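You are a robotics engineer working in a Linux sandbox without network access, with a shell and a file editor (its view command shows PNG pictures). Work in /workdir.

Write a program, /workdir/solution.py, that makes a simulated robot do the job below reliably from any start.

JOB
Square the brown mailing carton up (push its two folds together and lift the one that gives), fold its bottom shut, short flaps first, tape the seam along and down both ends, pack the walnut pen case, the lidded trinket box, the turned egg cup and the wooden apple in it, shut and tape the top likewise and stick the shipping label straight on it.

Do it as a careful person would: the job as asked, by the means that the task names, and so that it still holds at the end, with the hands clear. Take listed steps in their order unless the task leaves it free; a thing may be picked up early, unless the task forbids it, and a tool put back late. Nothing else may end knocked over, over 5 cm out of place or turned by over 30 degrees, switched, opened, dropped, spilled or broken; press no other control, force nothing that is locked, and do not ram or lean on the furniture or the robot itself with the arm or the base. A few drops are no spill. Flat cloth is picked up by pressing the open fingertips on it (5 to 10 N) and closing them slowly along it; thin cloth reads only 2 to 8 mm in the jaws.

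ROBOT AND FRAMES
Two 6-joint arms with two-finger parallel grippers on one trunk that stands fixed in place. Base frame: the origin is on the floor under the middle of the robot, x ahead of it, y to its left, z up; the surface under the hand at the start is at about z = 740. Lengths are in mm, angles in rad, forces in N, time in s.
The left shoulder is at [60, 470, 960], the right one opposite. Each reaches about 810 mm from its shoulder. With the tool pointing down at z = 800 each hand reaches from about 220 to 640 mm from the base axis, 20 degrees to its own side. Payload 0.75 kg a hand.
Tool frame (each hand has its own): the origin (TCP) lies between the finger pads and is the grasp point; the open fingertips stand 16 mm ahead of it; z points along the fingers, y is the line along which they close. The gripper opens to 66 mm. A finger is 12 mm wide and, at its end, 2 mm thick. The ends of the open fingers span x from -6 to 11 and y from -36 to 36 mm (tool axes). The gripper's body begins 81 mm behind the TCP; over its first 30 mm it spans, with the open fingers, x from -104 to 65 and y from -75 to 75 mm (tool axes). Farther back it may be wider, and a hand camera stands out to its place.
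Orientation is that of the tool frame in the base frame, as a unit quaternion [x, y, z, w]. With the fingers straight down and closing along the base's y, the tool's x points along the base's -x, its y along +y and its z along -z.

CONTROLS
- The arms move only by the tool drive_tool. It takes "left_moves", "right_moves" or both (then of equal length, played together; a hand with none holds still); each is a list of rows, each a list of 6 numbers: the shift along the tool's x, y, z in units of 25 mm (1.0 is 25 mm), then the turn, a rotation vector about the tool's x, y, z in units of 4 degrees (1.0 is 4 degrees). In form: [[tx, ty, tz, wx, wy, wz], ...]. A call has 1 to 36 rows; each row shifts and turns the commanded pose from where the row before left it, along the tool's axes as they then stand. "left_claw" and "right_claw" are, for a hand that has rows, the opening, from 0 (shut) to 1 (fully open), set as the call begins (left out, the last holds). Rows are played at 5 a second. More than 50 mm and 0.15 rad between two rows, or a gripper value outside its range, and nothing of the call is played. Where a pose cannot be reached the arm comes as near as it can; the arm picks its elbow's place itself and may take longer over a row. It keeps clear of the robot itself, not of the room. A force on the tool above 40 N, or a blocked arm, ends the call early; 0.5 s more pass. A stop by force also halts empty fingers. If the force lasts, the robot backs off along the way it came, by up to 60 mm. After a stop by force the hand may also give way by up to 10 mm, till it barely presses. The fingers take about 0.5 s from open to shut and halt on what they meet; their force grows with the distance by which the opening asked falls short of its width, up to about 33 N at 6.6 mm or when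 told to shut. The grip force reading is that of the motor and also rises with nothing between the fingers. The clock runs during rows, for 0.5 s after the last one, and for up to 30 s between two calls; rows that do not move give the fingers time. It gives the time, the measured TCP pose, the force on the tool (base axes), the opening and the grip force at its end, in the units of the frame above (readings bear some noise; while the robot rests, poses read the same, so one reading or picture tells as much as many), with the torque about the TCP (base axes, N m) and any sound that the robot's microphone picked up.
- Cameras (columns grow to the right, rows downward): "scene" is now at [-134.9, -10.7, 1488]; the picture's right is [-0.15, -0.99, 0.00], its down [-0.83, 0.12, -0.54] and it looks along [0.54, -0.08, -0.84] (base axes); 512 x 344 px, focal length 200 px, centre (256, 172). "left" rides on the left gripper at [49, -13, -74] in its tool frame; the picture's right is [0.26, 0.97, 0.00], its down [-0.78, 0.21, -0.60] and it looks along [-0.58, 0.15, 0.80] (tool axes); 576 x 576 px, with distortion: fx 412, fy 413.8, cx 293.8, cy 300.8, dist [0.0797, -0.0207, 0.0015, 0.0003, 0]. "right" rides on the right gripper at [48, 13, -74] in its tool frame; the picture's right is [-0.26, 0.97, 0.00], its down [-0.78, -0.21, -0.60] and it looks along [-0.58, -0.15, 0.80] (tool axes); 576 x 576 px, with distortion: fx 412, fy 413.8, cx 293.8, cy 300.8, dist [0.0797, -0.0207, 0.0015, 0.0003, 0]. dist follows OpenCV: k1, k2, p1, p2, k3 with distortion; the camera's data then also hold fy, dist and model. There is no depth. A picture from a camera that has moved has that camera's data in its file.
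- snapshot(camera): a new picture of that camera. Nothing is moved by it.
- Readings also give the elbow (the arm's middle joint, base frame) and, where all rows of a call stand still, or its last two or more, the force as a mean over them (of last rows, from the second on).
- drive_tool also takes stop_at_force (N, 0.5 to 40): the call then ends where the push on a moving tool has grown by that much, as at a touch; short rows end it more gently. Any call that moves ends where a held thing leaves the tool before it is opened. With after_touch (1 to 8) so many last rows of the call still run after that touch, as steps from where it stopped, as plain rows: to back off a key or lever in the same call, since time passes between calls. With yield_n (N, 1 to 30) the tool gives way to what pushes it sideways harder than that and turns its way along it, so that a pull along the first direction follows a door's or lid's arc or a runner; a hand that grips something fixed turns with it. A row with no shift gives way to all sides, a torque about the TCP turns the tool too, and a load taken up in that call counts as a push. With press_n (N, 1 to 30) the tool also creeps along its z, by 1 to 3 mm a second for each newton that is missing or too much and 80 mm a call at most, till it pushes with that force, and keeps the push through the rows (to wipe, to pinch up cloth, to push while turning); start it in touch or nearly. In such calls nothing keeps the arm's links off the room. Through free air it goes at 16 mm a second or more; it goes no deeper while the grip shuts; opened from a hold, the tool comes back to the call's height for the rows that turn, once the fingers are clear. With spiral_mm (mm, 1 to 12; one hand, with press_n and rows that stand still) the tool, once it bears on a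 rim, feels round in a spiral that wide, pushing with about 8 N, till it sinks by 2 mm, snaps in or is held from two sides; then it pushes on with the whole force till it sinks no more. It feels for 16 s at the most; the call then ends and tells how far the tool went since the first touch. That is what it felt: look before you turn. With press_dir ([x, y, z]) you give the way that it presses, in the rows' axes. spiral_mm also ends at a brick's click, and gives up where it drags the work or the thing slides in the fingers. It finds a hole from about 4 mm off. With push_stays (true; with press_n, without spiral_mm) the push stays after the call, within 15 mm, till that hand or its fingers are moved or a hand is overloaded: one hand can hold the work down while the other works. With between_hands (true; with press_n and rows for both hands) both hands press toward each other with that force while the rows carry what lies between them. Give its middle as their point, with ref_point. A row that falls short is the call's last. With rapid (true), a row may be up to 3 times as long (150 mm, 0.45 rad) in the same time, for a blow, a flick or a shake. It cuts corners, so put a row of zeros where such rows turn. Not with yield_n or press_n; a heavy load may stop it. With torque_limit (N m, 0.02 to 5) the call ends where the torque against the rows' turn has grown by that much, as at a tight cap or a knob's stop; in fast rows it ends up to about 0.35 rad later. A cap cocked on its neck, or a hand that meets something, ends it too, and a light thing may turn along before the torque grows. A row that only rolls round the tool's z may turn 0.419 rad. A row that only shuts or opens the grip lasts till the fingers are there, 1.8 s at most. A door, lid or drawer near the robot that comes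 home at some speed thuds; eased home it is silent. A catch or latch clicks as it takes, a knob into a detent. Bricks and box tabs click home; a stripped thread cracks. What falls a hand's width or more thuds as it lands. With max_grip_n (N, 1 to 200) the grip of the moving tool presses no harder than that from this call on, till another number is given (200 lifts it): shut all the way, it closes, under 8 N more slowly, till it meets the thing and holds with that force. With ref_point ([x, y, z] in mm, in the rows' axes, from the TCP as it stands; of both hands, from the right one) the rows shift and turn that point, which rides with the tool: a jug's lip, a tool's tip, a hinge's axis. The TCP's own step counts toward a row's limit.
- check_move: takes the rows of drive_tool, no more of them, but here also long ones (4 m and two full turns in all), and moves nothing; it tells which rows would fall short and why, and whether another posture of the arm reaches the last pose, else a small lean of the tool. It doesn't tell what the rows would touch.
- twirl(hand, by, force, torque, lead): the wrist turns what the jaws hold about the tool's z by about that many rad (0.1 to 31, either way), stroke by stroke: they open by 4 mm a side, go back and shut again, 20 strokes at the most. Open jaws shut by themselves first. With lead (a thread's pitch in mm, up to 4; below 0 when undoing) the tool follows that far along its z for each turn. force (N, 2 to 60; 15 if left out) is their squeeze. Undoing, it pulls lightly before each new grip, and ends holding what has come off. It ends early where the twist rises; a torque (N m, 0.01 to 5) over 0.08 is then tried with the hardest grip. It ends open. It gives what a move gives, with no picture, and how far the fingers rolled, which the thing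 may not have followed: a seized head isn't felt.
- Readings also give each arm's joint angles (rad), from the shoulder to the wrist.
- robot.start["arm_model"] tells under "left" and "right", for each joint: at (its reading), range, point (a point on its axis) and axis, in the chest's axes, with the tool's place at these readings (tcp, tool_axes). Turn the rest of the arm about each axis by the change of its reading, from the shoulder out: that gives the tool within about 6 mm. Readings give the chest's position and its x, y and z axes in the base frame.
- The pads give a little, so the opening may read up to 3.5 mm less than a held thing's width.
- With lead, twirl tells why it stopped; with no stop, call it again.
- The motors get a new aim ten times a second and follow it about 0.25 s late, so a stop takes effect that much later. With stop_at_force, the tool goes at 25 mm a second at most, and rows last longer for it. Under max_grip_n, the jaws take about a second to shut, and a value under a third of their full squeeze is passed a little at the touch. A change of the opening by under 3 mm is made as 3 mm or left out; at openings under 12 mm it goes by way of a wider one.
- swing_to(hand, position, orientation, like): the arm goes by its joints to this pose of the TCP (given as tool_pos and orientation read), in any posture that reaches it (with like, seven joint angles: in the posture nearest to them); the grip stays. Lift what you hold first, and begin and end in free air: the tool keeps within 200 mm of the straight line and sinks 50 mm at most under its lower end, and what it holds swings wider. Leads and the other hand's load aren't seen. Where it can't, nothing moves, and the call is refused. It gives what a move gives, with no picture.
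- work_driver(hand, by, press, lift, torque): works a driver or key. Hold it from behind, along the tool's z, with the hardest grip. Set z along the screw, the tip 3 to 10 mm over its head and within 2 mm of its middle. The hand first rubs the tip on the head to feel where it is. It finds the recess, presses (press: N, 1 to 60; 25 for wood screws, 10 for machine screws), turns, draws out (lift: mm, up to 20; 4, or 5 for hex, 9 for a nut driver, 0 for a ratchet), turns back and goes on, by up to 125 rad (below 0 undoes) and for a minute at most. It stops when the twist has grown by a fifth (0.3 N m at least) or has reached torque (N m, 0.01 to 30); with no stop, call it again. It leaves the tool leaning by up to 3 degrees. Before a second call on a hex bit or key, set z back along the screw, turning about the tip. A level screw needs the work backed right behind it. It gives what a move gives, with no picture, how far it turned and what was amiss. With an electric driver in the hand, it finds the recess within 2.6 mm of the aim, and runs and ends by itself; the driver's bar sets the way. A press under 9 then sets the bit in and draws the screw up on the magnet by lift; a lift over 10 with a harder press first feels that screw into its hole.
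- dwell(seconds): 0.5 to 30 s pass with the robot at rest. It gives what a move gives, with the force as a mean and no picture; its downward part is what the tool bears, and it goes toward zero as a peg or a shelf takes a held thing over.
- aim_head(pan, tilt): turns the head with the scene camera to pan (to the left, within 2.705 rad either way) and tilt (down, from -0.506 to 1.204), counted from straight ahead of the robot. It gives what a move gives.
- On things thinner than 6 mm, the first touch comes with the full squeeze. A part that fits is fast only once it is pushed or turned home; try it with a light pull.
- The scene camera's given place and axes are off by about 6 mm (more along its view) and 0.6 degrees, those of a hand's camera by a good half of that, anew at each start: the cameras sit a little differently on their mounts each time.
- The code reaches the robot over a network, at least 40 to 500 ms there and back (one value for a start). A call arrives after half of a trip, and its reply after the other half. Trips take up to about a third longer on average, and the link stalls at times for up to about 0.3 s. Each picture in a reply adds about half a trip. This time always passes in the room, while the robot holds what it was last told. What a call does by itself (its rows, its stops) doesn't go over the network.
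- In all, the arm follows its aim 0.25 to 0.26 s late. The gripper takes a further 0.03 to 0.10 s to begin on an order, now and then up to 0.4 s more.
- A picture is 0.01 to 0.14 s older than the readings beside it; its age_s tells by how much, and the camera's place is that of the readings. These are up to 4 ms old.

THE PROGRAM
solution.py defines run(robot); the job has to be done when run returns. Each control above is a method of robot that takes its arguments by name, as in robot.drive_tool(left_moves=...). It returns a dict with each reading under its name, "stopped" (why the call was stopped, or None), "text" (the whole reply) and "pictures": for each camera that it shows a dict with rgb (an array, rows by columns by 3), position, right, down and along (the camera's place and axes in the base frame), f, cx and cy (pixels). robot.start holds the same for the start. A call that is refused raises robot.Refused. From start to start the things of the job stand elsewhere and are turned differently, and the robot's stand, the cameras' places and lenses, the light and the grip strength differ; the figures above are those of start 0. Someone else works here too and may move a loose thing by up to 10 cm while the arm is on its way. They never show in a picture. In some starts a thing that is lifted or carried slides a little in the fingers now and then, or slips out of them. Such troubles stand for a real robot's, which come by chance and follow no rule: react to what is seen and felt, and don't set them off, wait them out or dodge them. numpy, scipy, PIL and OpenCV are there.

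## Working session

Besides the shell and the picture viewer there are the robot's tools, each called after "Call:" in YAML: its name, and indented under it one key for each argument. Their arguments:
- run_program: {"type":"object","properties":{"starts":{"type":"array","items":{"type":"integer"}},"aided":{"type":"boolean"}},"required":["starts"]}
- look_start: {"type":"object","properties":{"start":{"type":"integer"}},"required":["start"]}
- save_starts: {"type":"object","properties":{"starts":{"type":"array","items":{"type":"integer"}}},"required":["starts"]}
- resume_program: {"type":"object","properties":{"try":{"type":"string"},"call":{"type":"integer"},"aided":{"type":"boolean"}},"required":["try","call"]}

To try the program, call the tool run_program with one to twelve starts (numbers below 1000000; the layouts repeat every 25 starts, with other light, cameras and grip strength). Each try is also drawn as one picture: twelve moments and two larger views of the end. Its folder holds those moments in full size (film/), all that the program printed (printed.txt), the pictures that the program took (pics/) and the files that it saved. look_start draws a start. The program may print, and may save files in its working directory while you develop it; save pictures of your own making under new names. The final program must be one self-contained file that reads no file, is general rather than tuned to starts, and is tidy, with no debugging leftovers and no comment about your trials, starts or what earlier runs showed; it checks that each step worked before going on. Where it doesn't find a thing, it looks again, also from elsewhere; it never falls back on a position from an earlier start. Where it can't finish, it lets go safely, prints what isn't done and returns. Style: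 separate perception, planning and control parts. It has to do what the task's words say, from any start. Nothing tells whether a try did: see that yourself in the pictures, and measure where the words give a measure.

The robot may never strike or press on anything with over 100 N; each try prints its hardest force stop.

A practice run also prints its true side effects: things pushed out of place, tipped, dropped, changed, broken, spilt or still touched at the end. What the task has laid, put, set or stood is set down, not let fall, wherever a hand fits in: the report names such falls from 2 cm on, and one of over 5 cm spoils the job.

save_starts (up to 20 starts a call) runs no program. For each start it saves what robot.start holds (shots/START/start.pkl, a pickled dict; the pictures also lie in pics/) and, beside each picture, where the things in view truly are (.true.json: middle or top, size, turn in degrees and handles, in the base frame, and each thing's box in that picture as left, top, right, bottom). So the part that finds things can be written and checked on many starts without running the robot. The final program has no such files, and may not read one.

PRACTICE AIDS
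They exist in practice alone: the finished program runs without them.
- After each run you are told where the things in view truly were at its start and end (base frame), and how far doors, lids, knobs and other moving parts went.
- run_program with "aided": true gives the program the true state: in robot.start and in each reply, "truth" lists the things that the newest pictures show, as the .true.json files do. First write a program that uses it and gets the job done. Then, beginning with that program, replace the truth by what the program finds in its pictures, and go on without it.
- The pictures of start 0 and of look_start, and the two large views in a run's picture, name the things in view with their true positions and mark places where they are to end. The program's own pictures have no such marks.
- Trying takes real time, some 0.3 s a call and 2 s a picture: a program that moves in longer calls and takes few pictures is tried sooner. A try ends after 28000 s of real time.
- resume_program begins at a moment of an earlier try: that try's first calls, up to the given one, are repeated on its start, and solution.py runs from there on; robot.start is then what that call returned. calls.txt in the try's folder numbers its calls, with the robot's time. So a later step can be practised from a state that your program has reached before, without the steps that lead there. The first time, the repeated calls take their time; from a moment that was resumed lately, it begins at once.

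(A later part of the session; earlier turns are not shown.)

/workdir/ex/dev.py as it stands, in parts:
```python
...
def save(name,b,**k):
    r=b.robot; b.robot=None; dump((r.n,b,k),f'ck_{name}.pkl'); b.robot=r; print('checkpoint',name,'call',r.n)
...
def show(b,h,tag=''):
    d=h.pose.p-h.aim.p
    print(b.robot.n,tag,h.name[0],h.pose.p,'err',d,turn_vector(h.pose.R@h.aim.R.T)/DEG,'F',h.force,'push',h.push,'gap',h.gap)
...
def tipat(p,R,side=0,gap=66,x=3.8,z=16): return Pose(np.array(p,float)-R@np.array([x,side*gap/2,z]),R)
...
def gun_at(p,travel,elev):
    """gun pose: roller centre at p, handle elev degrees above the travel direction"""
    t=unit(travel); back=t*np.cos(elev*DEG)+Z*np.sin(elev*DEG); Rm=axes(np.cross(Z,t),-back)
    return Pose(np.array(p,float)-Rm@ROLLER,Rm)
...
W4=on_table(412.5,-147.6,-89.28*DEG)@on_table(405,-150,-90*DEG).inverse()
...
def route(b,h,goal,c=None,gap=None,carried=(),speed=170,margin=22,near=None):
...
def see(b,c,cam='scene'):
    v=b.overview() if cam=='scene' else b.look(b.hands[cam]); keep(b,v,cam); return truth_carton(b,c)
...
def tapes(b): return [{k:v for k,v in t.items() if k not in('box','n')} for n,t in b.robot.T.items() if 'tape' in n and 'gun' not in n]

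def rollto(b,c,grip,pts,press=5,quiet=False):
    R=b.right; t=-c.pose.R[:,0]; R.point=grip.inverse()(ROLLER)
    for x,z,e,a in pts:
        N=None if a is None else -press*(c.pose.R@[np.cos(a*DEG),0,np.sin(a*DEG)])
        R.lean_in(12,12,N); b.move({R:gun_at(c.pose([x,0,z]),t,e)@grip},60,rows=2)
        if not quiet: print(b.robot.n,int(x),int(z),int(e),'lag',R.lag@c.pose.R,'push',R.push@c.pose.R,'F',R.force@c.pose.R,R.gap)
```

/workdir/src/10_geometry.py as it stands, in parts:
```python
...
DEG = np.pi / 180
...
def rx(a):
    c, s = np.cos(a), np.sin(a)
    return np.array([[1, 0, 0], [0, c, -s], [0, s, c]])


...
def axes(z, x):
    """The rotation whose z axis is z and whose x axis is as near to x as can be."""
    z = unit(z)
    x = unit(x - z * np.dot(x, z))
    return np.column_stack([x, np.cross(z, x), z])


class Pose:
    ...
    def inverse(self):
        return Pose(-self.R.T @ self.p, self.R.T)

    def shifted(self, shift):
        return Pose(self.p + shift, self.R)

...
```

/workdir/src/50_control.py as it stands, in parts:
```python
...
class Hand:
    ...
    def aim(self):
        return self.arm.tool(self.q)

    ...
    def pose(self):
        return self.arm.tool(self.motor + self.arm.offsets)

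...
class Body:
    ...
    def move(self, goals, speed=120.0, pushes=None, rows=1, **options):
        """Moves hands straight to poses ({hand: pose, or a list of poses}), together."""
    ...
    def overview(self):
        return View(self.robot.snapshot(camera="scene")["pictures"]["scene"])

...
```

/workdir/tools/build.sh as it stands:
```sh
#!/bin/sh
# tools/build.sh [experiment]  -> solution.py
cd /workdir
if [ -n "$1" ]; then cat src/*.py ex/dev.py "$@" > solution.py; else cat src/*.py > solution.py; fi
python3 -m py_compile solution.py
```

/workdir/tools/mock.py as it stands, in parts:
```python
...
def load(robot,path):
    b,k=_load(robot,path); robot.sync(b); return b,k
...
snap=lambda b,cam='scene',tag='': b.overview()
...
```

View /workdir/tmp/m.png

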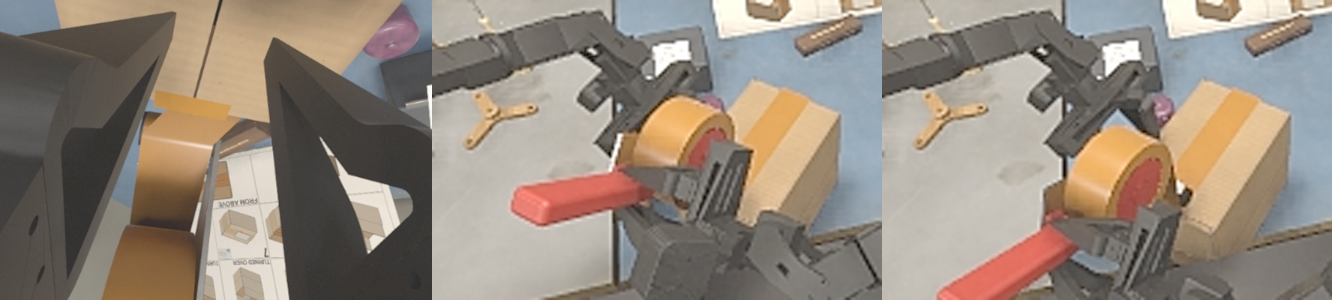

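```bash
cd /workdir
cat > ex/e22.py <<'E'
def run(robot):
    b,k=load(robot,'044_start4/ck_gun.pkl'); c=k['c']; grip=k['grip']; L,R=b.left,b.right; t=-c.pose.R[:,0]
    def gun(): b.overview(); t=b.robot.T['red tape gun']; print(b.robot.n,'gun',R.pose.inverse()(W4(t['centre']))-grip.inverse()([0,0,29]),R.gap,tapes(b))
    at=lambda: c.pose.inverse()(R.pose(R.point)); T=lambda x,z,e: gun_at(c.pose([x,0,z]),t,e)@grip
    rollto(b,c,grip,[(130,-4,110,None),(126,-4,120,None),(124,-4,120,None)],quiet=True)
    rollto(b,c,grip,[(120.4,-4,120,0)]+[(120.4,z,120,0) for z in (-4,10,25,38,48)],3.5,True); print('wall',at(),R.push@c.pose.R); side=R.push@c.pose.R[:,1]*c.pose.R[:,1]
    for k in range(9):
        b.move({R:T(114,56+2*k,115)},40,rows=2,pushes={R:(3.5+.4*k)*t+side+2*Z}); print('over',at())
        if at()[0]<98: break
    x=at()[0]; b.move({R:T(x,64,105)},rows=2,pushes={R:side-4*Z})
    rollto(b,c,grip,[(85,64.2,95,90),(85,64.2,90,90)],8); b.move({R:R.aim},rows=2,pushes={R:side-8*Z}); c=see(b,c); gun()
    b.move({L:L.aim.shifted(30*Z)},40,pushes={L:0*Z}); c=see(b,c); snap(b,'left')
    P=tipat(c.pose([-60,58,52.2]),c.pose.R@rx(-35*DEG)@axes(-Z,-Y),x=-0.8)
    route(b,L,P.shifted(25*Z),c,gap=40); b.move({L:P},40); b.move({L:P},rows=4,pushes={L:-18*Z}); save('half',b,c=c,grip=grip)
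    rollto(b,c,grip,[(85,64.2,e,90) for e in (70,50)]+[(x,64.2,50,90) for x in (65,35,0,-35,-65,-90)]+[(-100,64.2,40,90)],5,True); save('edge',b,c=c,grip=grip)
    R.push[2]=0
    rollto(b,c,grip,[(-112,59,32,None),(-121,53,25,None)])
    for k in range(4):
        if at()[0]<-116: break
        rollto(b,c,grip,[(-123,52,25,None)])
    rollto(b,c,grip,[(-121,40,20,None)])
    rollto(b,c,grip,[(-120.4,z,20,180) for z in (32,20,6,-4)],3.5); c=see(b,c); gun(); save('down',b,c=c,grip=grip)
    rollto(b,c,grip,[(-120.4,-4,e,180) for e in (35,45,55,62)],3.5); gun()
    b.move({R:R.aim.shifted(50*t)},30,pushes={R:0*Z}); show(b,R); c=see(b,c); gun()
    b.move({R:R.aim.shifted(60*Z)},50); show(b,R); c=see(b,c); save('cut',b,c=c,grip=grip)
E
tools/build.sh ex/e22.py && python3 tools/mock.py | tail -1
```

```text
mock ok, time 52.2
```

Call:
resume_program:
  try: "044_start4"
  call: 215
  aided: true

```text
start 4: the program ran to its end; ended at 453 s after 53 calls; force stops 0; side effects: order carton back bottom is still touched; tape gun is still touched; picture: runs/047_start4/film.png
truly, at the start (base frame, mm): brown mailing carton middle [405.0, -150.0, 742.0], turned -90.0 degrees; walnut pen case middle [667.0, -227.0, 753.0], turned -71.0 degrees; brown mailing carton inside top [360.0, -150.0, 813.0], turned -90.0 degrees; lidded trinket box middle [514.0, 12.0, 761.0], turned -66.0 degrees; turned egg cup middle [420.0, 12.0, 761.0], turned 89.0 degrees; wooden apple middle [360.0, 170.0, 760.0], turned -154.0 degrees; shipping label middle [598.0, 80.0, 815.0], turned -90.0 degrees; brown mailing carton front bottom flap middle [319.0, -150.0, 742.0], turned to 0.0 degrees (shut 90.0, open 0.0); brown mailing carton back bottom flap middle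 [319.0, -290.0, 751.0], turned to 0.0 degrees (shut 90.0, open 0.0); brown mailing carton back wall middle [405.0, -290.0, 751.0], turned to 178.0 degrees (shut 90.0, open 0.0); brown mailing carton left bottom flap middle [323.0, -115.0, 748.0], turned to 0.0 degrees (shut 90.0, open 0.0); brown mailing carton left wall middle [405.0, -115.0, 748.0], turned to 2.0 degrees (shut 90.0, open 0.0); brown mailing carton front top flap middle [491.0, -150.0, 742.0], turned to 0.0 degrees (shut 90.0, open 0.0); brown mailing carton back top flap middle [491.0, -290.0, 751.0], turned to 0.0 degrees (shut 90.0, open 0.0); brown mailing carton left top flap middle [487.0, -115.0, 748.0], turned to 0.0 degrees (shut 90.0, open 0.0); red tape gun middle [434.0, -526.0, 769.0], turned 10.0 degrees
truly, at the end (base frame, mm): brown mailing carton middle [313.0, -142.0, 861.0], turned -43.0 degrees; walnut pen case middle [667.0, -227.0, 753.0], turned -71.0 degrees; brown mailing carton inside top [362.0, -89.0, 906.0], turned -43.0 degrees; lidded trinket box middle [517.0, 31.0, 761.0], turned -61.0 degrees; wooden apple middle [360.0, 170.0, 760.0], turned -154.0 degrees; shipping label middle [598.0, 80.0, 815.0], turned -90.0 degrees; brown mailing carton back bottom flap middle [387.0, -62.0, 912.0], turned to 90.3 degrees (shut 90.0, open 0.0); brown mailing carton left bottom flap middle [310.0, -41.0, 908.0], turned to 90.0 degrees (shut 90.0, open 0.0); red tape gun middle [218.0, 41.0, 1055.0], turned -46.0 degrees; brown mailing carton back wall middle [411.0, -36.0, 861.0], turned to 90.2 degrees (shut 90.0, open 0.0); brown mailing carton left wall middle [283.0, -16.0, 861.0], turned to 89.8 degrees (shut 90.0, open 0.0); brown mailing carton front bottom flap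 middle [337.0, -115.0, 912.0], turned to 90.3 degrees (shut 90.0, open 0.0); brown mailing carton right bottom flap middle [414.0, -137.0, 908.0], turned to 90.0 degrees (shut 90.0, open 0.0); brown mailing carton right wall middle [441.0, -161.0, 861.0], turned to 89.8 degrees (shut 90.0, open 0.0); brown mailing carton front top flap middle [314.0, -141.0, 775.0], turned to 1.6 degrees (shut 90.0, open 0.0); brown mailing carton right top flap middle [441.0, -161.0, 779.0], turned to 0.0 degrees (shut 90.0, open 0.0)
truly, parts that move: brown mailing carton front bottom flap turns from 90 (shut) to 0 (open) degrees: 0 at the start, 0 to 90.3 on the way, 90.3 at the end; brown mailing carton back bottom flap turns from 90 (shut) to 0 (open) degrees: 0 at the start, 0 to 90.3 on the way, 90.3 at the end; brown mailing carton back wall turns from 90 (shut) to 0 (open) degrees: 178 at the start, 90.2 to 178 on the way, 90.2 at the end; brown mailing carton left bottom flap turns from 90 (shut) to 0 (open) degrees: 0 at the start, 0 to 90 on the way, 90 at the end; brown mailing carton left wall turns from 90 (shut) to 0 (open) degrees: 2 at the start, 2 to 89.8 on the way, 89.8 at the end; brown mailing carton front top flap turns from 90 (shut) to 0 (open) degrees: 0 at the start, 0 to 1.8 on the way, 1.6 at the end; brown mailing carton back top flap turns from 90 (shut) to 0 (open) degrees: 0 at the start, 0 to 0 on the way, 0 at the end; brown mailing carton left top flap turns from 90 (shut) to 0 (open) degrees: 0 at the start, 0 to 1.3 on the way, 1.2 at the end
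5]
over [85.9  1.1 66.5]
229 heard: rip
230 85 64 95 lag [3.6 3.3 1.5] push [ 0.9  0.3 -8. ] F [0.4 2.1 4.1] 21.7
231 85 64 90 lag [1.6 2.8 1.5] push [ 1.6  2.4 -8. ] F [0.8 3.6 2.9] 21.7
233 carton [368.7 -86.9 861.2] x [ 74.4 -66.8  -0. ] z [  0.   0. 100.] lean 89.8 [[90, 90, 90, 90], [2, 0, 0, 1]] miss 0.6 10
234 gun [-0.9  0.2 -1.3] 21.7 []
236 carton [368.6 -86.9 861.2] x [ 74.5 -66.7   0. ] z [ -0.1  -0.  100. ] lean 89.8 [[90, 90, 90, 90], [2, 0, 0, 1]] miss 0.6 10
237 snap left  bbf=90 bw=90 fbf=90 ftf=2 lbf=90 ltf=1 lw=90 rbf=90 rw=90 ('c', [313.0, -142.0, 861.0], -43.0, 90) ('red tape gun', [460.0, -184.0, 1065.0], 137.0, 90)
checkpoint half call 240
242 heard: rip
243 heard: rip
244 heard: rip
245 heard: rip
246 heard: rip
247 heard: rip
248 heard: rip
249 heard: rip
checkpoint edge call 249
250 -112 59 32 lag [ 6.7 -0.1  6.1] push [-2.3  5.8  0.7] F [ 2.4 -2.3 -2.7] 21.7
251 -121 53 25 lag [-0.2 -1.1  1.9] push [-1.5  4.9  2.2] F [ 2.7 -3.1 -3. ] 21.7
252 -121 40 20 lag [ 1.4 -2.  -1.1] push [-1.5  4.1  2.8] F [ 2.4 -2.1 -3. ] 21.7
253 heard: rip
253 -120 32 20 lag [ 0.  -1.6 -1.7] push [3.5 3.  2.7] F [-5.6  0.4 -2.9] 21.7
254 -120 20 20 lag [-0.6 -0.4 -0.9] push [3.5 2.1 2.4] F [-5.8  0.  -2.2] 21.7
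255 heard: rip
255 -120 6 20 lag [-0.4 -0.5 -0.2] push [3.5 1.9 2.2] F [-3.8 -0.2 -1.9] 21.7
256 -120 -4 20 lag [-0.6  0.2  1.7] push [3.5 1.6 2.2] F [-3.5 -0.2 -0.9] 21.7
257 carton [368.7 -86.9 861.2] x [ 74.4 -66.8   0. ] z [  0.   0. 100.] lean 89.8 [[90, 90, 90, 90], [2, 0, 0, 1]] miss 0.6 10
258 gun [ 0.2  0.8 -1.7] 21.7 []
checkpoint down call 258
259 -120 -4 35 lag [-1.5  0.6  2.6] push [3.5 1.6 2.6] F [-6.5  3.2 -6.7] 21.7
260 -120 -4 45 lag [-1.8  1.3  1.6] push [3.5 1.7 3.4] F [-6.6  3.2 -6.8] 21.7
261 heard: snap
261 -120 -4 55 lag [ 0.2 -0.3  1. ] push [3.5 2.3 4. ] F [-8.   4.3 -5.3] 21.7
262 -120 -4 62 lag [ 3.4 -1.1 -4.8] push [3.5 2.1 4.4] F [-8.1  3.2 -2.7] 21.7
263 gun [-0.2  0.2 -2.1] 21.7 []
264  r [ 198.4   64.7 1027.4] err [-0.8 -0.4 -9.3] [-0.8  0.4 -0.1] F [-0.5 -3.4 -4. ] push [0. 0. 0.] gap 21.7
265 carton [368.8 -86.9 861.2] x [ 74.5 -66.7   0.1] z [ -0.1   0.1 100. ] lean 89.8 [[90, 90, 90, 90], [2, 0, 0, 1]] miss 0.6 10
266 gun [-0.2  0.1 -2.1] 21.7 []
267  r [ 198.8   66.4 1085. ] err [ -0.5   1.4 -11.7] [-0.9  0.6 -0.3] F [-0.7  0.3 -6.4] push [0. 0. 0.] gap 21.7
268 carton [368.8 -86.9 861.2] x [ 74.5 -66.7   0.1] z [ -0.1   0.1 100. ] lean 89.8 [[90, 90, 90, 90], [2, 0, 0, 1]] miss 0.6 10
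checkpoint cut call 268
```

```bash
cd /workdir && ls -la . src ex && wc -l src/* ex/dev.py && ls runs/047_start4/v | head -50
```

```text
.:
total 116
drwxr-xr-x 11 agent agent  4096 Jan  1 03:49 .
drwxr-xr-x 22 root  root   4096 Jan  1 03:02 ..
drwxr-xr-x  2 agent agent  4096 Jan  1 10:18 __pycache__
drwxr-xr-x  2 agent agent  4096 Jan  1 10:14 ex
drwxr-xr-x  2 agent agent  4096 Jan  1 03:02 pics
drwxr-xr-x 49 agent agent  4096 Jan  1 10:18 runs
drwxr-xr-x 27 agent agent  4096 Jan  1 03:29 shots
-rw-r--r--  1 agent agent 62974 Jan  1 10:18 solution.py
drwxr-xr-x  2 agent agent  4096 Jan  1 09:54 src
drwxr-xr-x  3 agent agent  4096 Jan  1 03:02 start0
drwxr-xr-x  3 agent agent  4096 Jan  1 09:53 tmp
drwxr-xr-x  2 agent agent  4096 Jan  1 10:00 tools

ex:
total 128
drwxr-xr-x  2 agent agent  4096 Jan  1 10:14 .
drwxr-xr-x 11 agent agent  4096 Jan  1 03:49 ..
-rw-r--r--  1 agent agent 15930 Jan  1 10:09 dev.py
-rw-r--r--  1 agent agent  1443 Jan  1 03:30 e1.py
-rw-r--r--  1 agent agent  2018 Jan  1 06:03 e10.py
-rw-r--r--  1 agent agent  1585 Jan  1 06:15 e11.py
-rw-r--r--  1 agent agent  1558 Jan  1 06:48 e12.py
-rw-r--r--  1 agent agent  1731 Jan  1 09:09 e13.py
-rw-r--r--  1 agent agent  1313 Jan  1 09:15 e14.py
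-rw-r--r--  1 agent agent  1105 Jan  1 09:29 e15.py
-rw-r--r--  1 agent agent   820 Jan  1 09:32 e16.py
-rw-r--r--  1 agent agent   848 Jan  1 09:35 e17.py
-rw-r--r--  1 agent agent  1750 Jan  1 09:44 e18.py
-rw-r--r--  1 agent agent  1480 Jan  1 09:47 e19.py
-rw-r--r--  1 agent agent  2194 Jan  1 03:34 e2.py
-rw-r--r--  1 agent agent  1564 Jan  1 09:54 e20.py
-rw-r--r--  1 agent agent  2317 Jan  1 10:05 e21.py
-rw-r--r--  1 agent agent  2002 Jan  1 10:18 e22.py
-rw-r--r--  1 agent agent  1566 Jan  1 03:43 e3.py
-rw-r--r--  1 agent agent   673 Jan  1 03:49 e4.py
-rw-r--r--  1 agent agent  1190 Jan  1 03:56 e5.py
-rw-r--r--  1 agent agent  2064 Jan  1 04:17 e6.py
-rw-r--r--  1 agent agent  1614 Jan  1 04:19 e7.py
-rw-r--r--  1 agent agent  1135 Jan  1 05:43 e8.py
-rw-r--r--  1 agent agent  1150 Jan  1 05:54 e9.py
-rw-r--r--  1 agent agent  2522 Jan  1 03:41 kin.py
-rw-r--r--  1 agent agent  2594 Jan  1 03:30 lib0.py
-rw-r--r--  1 agent agent  4602 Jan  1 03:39 vis.py

src:
total 68
drwxr-xr-x  2 agent agent 4096 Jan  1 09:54 .
drwxr-xr-x 11 agent agent 4096 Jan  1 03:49 ..
-rw-r--r--  1 agent agent 3164 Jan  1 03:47 10_geometry.py
-rw-r--r--  1 agent agent 4736 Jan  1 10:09 20_arm.py
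-rw-r--r--  1 agent agent 3511 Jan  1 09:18 25_things.py
-rw-r--r--  1 agent agent 7103 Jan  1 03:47 30_camera.py
-rw-r--r--  1 agent agent 7177 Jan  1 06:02 32_carton.py
-rw-r--r--  1 agent agent 4611 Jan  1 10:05 40_paths.py
-rw-r--r--  1 agent agent 4809 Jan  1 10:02 42_routes.py
-rw-r--r--  1 agent agent 9931 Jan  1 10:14 50_control.py
  117 src/10_geometry.py
  104 src/20_arm.py
   85 src/25_things.py
  143 src/30_camera.py
  151 src/32_carton.py
   91 src/40_paths.py
  101 src/42_routes.py
  206 src/50_control.py
  263 ex/dev.py
 1261 total
233_scene.pkl
233_scene.png
236_scene.pkl
236_scene.png
237_left.pkl
237_left.png
257_scene.pkl
257_scene.png
265_scene.pkl
265_scene.png
268_scene.pkl
268_scene.png
```

```bash
cd /workdir && cat src/10_geometry.py src/20_arm.py src/25_things.py
```

```text
"""Sets up a flat mailing carton, packs it, tapes it and labels it with two light arms.

Parts, in this order: geometry, arm model, perception, planning, control, the job.
Lengths are in mm and angles in rad unless a name says degrees.
"""
import itertools

import cv2
import numpy as np
from scipy.optimize import least_squares
from scipy.spatial.transform import Rotation

# ======================================================================================
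# Geometry
# ======================================================================================

X, Y, Z = np.eye(3)
TABLE = 740.0
DEG = np.pi / 180


class Failed(Exception):
    """A step could not be done, or its check did not pass."""


def unit(v):
    v = np.asarray(v, float)
    return v / np.linalg.norm(v)


def rx(a):
    c, s = np.cos(a), np.sin(a)
    return np.array([[1, 0, 0], [0, c, -s], [0, s, c]])


def ry(a):
    c, s = np.cos(a), np.sin(a)
    return np.array([[c, 0, s], [0, 1, 0], [-s, 0, c]])


def rz(a):
    c, s = np.cos(a), np.sin(a)
    return np.array([[c, -s, 0], [s, c, 0], [0, 0, 1]])


def turn(vector):
    return cv2.Rodrigues(np.asarray(vector, float))[0]


def turn_vector(matrix):
    return Rotation.from_matrix(matrix).as_rotvec()


def wrap(angle, period=2 * np.pi):
    return (angle + period / 2) % period - period / 2


def axes(z, x):
    """The rotation whose z axis is z and whose x axis is as near to x as can be."""
    z = unit(z)
    x = unit(x - z * np.dot(x, z))
    return np.column_stack([x, np.cross(z, x), z])


class Pose:
    """A place p and a rotation R. pose @ other chains poses, pose(points) maps points."""

    def __init__(self, p=(0, 0, 0), R=np.eye(3)):
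        self.p = np.array(p, float)
        self.R = np.array(R, float)

    def __matmul__(self, other):
        return Pose(self.p + self.R @ other.p, self.R @ other.R)

    def __call__(self, points):
        return np.asarray(points, float) @ self.R.T + self.p

    def inverse(self):
        return Pose(-self.R.T @ self.p, self.R.T)

    def shifted(self, shift):
        return Pose(self.p + shift, self.R)

    def backed(self, distance):
        """The pose drawn back along its own z axis."""
        return self.shifted(-distance * self.R[:, 2])

    def turned(self, vector, about):
        R = turn(vector)
        return Pose(about + R @ (self.p - about), R @ self.R)

    def toward(self, other, share):
        return Pose(self.p + (other.p - self.p) * share,
                    self.R @ turn(turn_vector(self.R.T @ other.R) * share))

    def apart(self, other):
        """Distance and angle to another pose."""
        cosine = (np.sum(self.R * other.R) - 1) / 2
        return np.linalg.norm(other.p - self.p), np.arccos(np.clip(cosine, -1, 1))

    @property
    def yaw(self):
        return np.arctan2(self.R[1, 0], self.R[0, 0])


def on_table(x, y, yaw=0.0):
    return Pose([x, y, TABLE], rz(yaw))


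CORNER_SIGNS = np.array(list(itertools.product((-1.0, 1.0), repeat=3)))
BOX_EDGES = [(i, j) for i in range(8) for j in range(i + 1, 8) if i ^ j in (1, 2, 4)]


def box_corners(pose, size):
    return pose(CORNER_SIGNS * np.asarray(size) / 2)


# ======================================================================================
# Arm model
# ======================================================================================

HANDS = ("left", "right")
JOINT_RANGE = np.array([[-3.054, 3.054], [-1.815, 1.221], [0.035, 3.106],
                        [-3.054, 3.054], [-1.832, 2.199], [-3.054, 3.054]])
JOINT_STIFFNESS = np.array([70.0, 450.0, 400.0, 60.0, 120.0, 14.0])    # N m / rad
UPPER_ARM = np.array([60.0, 0.0, 300.0])
FOREARM = 300.0
WRIST_TO_TCP = 199.7
FINGERTIP = 16.0
FULL_GAP = 66.0
TOOL_AXES = ry(np.pi / 2)
CAMERA_MOUNT = {"left": Pose([48.6, -13, -74.2], turn(np.array([-31.17, -23.98, 72.42]) * DEG)),
                "right": Pose([48.6, 13, -74.2], turn(np.array([-25.65, -33.32, 100.8]) * DEG))}


class Arm:
    """Kinematics of one arm, with the errors of its joint readings and camera mount."""

    def __init__(self, name):
        self.name = name
        self.side = 1.0 if name == "right" else -1.0
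        self.shoulder = np.array([60.0, -470.0 * self.side, 960.0])
        self.errors = np.zeros(12)    # six joint offsets, then the camera's shift and turn

    @property
    def offsets(self):
        return self.errors[:6]

    @property
    def mount(self):
        nominal = CAMERA_MOUNT[self.name]
        return Pose(nominal.p + self.errors[6:9], turn(self.errors[9:]) @ nominal.R)

    def chain(self, q):
        """The tool's pose, and a point on and the direction of each joint's axis."""
        s = self.side
        waist = rz(s * q[0])
        elbow = self.shoulder + waist @ ry(q[1]) @ UPPER_ARM
        fore = waist @ ry(q[1] + q[2] - np.pi / 2)
        wrist = elbow + FOREARM * fore[:, 0]
        hand = fore @ rx(s * q[3]) @ ry(q[4])
        tool = Pose(wrist + WRIST_TO_TCP * hand[:, 0], hand @ rx(s * q[5]) @ TOOL_AXES)
        points = np.array([self.shoulder, self.shoulder, elbow, wrist, wrist, wrist])
        directions = np.array([s * Z, waist[:, 1], waist[:, 1], s * fore[:, 0], hand[:, 1],
                               s * hand[:, 0]])
        return tool, points, directions

    def tool(self, q):
        return self.chain(q)[0]

    def joints(self, pose, near=None):
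        """Joint angles for a tool pose (None if too far), nearest to the given ones."""
        s = self.side
        wrist = pose.p - WRIST_TO_TCP * pose.R[:, 2] - self.shoulder
        out, upper = np.hypot(wrist[0], wrist[1]), np.linalg.norm(UPPER_ARM)
        cosine = (wrist @ wrist - upper ** 2 - FOREARM ** 2) / (2 * upper * FOREARM)
        if abs(cosine) > 1:
            return None
        bend, crook = np.arccos(cosine), np.arctan2(UPPER_ARM[0], UPPER_ARM[2])
        waist = np.arctan2(wrist[1], wrist[0])
        lift = (np.arctan2(out, wrist[2]) - crook
                - np.arctan2(FOREARM * np.sin(bend), upper + FOREARM * cosine))
        M = (rz(waist) @ ry(lift + bend + crook - np.pi / 2)).T @ pose.R @ TOOL_AXES.T
        options = [np.array([s * waist, lift, bend + crook,
                             s * np.arctan2(k * M[1, 0], -k * M[2, 0]),
                             k * np.arccos(np.clip(M[0, 0], -1, 1)),
                             s * np.arctan2(k * M[0, 1], k * M[0, 2])]) for k in (1, -1)]
        if near is None:
            return options[0]
        return min(options, key=lambda q: np.abs(q - near)[3:].sum())

    def spare(self, q):
        """How far the joints are from their limits and from the stretched arm."""
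        if q is None:
            return -1.0
        motor = q - self.offsets
        return min(np.min(motor - JOINT_RANGE[:, 0]), np.min(JOINT_RANGE[:, 1] - motor),
                   (motor[2] - 0.35) / 2)

    def torques(self, q, force, point):
        """Joint torques (N m) that go with a force at a point."""
        _, points, directions = self.chain(q)
        return np.sum(np.cross(point - points, force) * directions, axis=1) / 1000

    def stiffness(self, q, point):
        """The matrix that gives the force (N) that shifts a point on the tool (mm)."""
        _, points, directions = self.chain(q)
        J = np.cross(directions, point - points)
        return np.linalg.inv(J.T @ (J / JOINT_STIFFNESS[:, None]) / 1000)

    def friction_lag(self, q, sense):
        """By how much the joints rest off their command after moving in the given sense."""
        tool, points, _ = self.chain(q)
        outward = rz(self.side * q[0])[:, 0]
        reach = (np.array([points[2], points[3], tool.p]) - self.shoulder) @ outward / 1000
        load = reach @ [8.3, 8.9, 3.6]
        middle = np.array([0, 0.07 * load, 0.0, 0, 0.1, 0])
        half = np.array([0.15, 0.25 + 0.08 * abs(load), 0.48, 0.25, 0.2, 0.15])
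        return (middle - half * sense) * DEG


# ======================================================================================
# Models of the things
# ======================================================================================

LONG, SHORT, HEIGHT, FLAP, CARD = 210.0, 140.0, 101.0, 71.0, 3.4
SQUARE = np.pi / 2


class Block:
    """A box-shaped solid: its middle's pose and its size."""

    def __init__(self, pose, size):
        self.pose, self.size = pose, np.array(size, float)

    @property
    def corners(self):
        return box_corners(self.pose, self.size)

    def placed(self, pose):
        return Block(pose @ self.pose, self.size)


def block(low, high):
    low, high = np.array(low, float), np.array(high, float)
    return Block(Pose((low + high) / 2), high - low)


class Carton:
    """The carton. Its frame lies in the tube's middle, x along the long walls and z toward the
    end that is worked on. Walls 0 to 3 face -y, +x, +y and -x. lean is the short walls' angle
    to x; flaps holds the inward angles of the four flaps at the +z end, then at the other."""

    def __init__(self, pose, lean=SQUARE, flaps=None):
        self.pose, self.lean = pose, lean
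        self.flaps = np.zeros((2, 4)) if flaps is None else np.array(flaps, float)

    def placed(self, pose):
        return Carton(pose, self.lean, self.flaps)

    def wall(self, k):
        """The middle of a wall's inner face: x along the wall, y into the carton."""
        middle = (X * LONG / 2 if k % 2 else -rz(self.lean)[:, 0] * SHORT / 2) * (1 if k < 2 else -1)
        return self.pose @ Pose(middle, rz((self.lean if k % 2 else 0) + np.pi * (k // 2)))

    def hinge(self, k, end=0):
        """The middle of a flap's crease: x along it, y into the carton, z out of the tube."""
        return (self.wall(k) @ Pose(R=ry(np.pi * end))
                @ Pose([0, -CARD / 2, HEIGHT / 2 - 3.6 * (k % 2)]))

    def flap(self, k, end=0, angle=None):
        """As hinge, but with z along the flap."""
        return self.hinge(k, end) @ Pose(R=rx(-(self.flaps[end, k] if angle is None else angle)))

    def blocks(self):
        """Each wall, followed by its two flaps."""
        parts = []
        for k, width in enumerate((LONG, SHORT) * 2):
            tall = HEIGHT / 2 - 3.6 * (k % 2)
            parts.append(block([-width / 2 - 1, -CARD, -tall], [width / 2 + 1, 0, tall])
                         .placed(self.wall(k)))
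            sheet = block([2.5 - width / 2, -CARD / 2, 0], [width / 2 - 2.5, CARD / 2, FLAP])
            parts += [sheet.placed(self.flap(k, end)) for end in (0, 1)]
        return parts

    def boxes(self):
        return np.array([part.corners for part in self.blocks()])


def lying_carton(place, lean, flaps=None):
    """The carton on its front wall, with the bottom as the end that is worked on. place lies
    under that wall's middle, with x from the left fold to the right one and y to the top."""
    middle = [np.cos(lean) * SHORT / 2, 0, np.sin(lean) * SHORT / 2 + CARD]
    return Carton(place @ Pose(middle, rx(np.pi / 2)), lean, flaps)


# The tape gun's frame lies on the table under its middle, with x to the nose.
GUN_PARTS = [block([-154, -28, 13], [-20, -5, 45]), block([-18, -45, 0], [90, 64, 56]),
             block([60, -63, 0], [154, -20, 56])]
ROLLER, ROLLER_RADIUS = np.array([141.5, -50.7, 29.0]), 12.0

FIXTURES = [block([-400, -1500, 600], [1500, 1500, TABLE]),
            block([-400, -800, 770], [190, 800, 828]),
            block([740, -700, TABLE], [1000, 700, 1050])]
```

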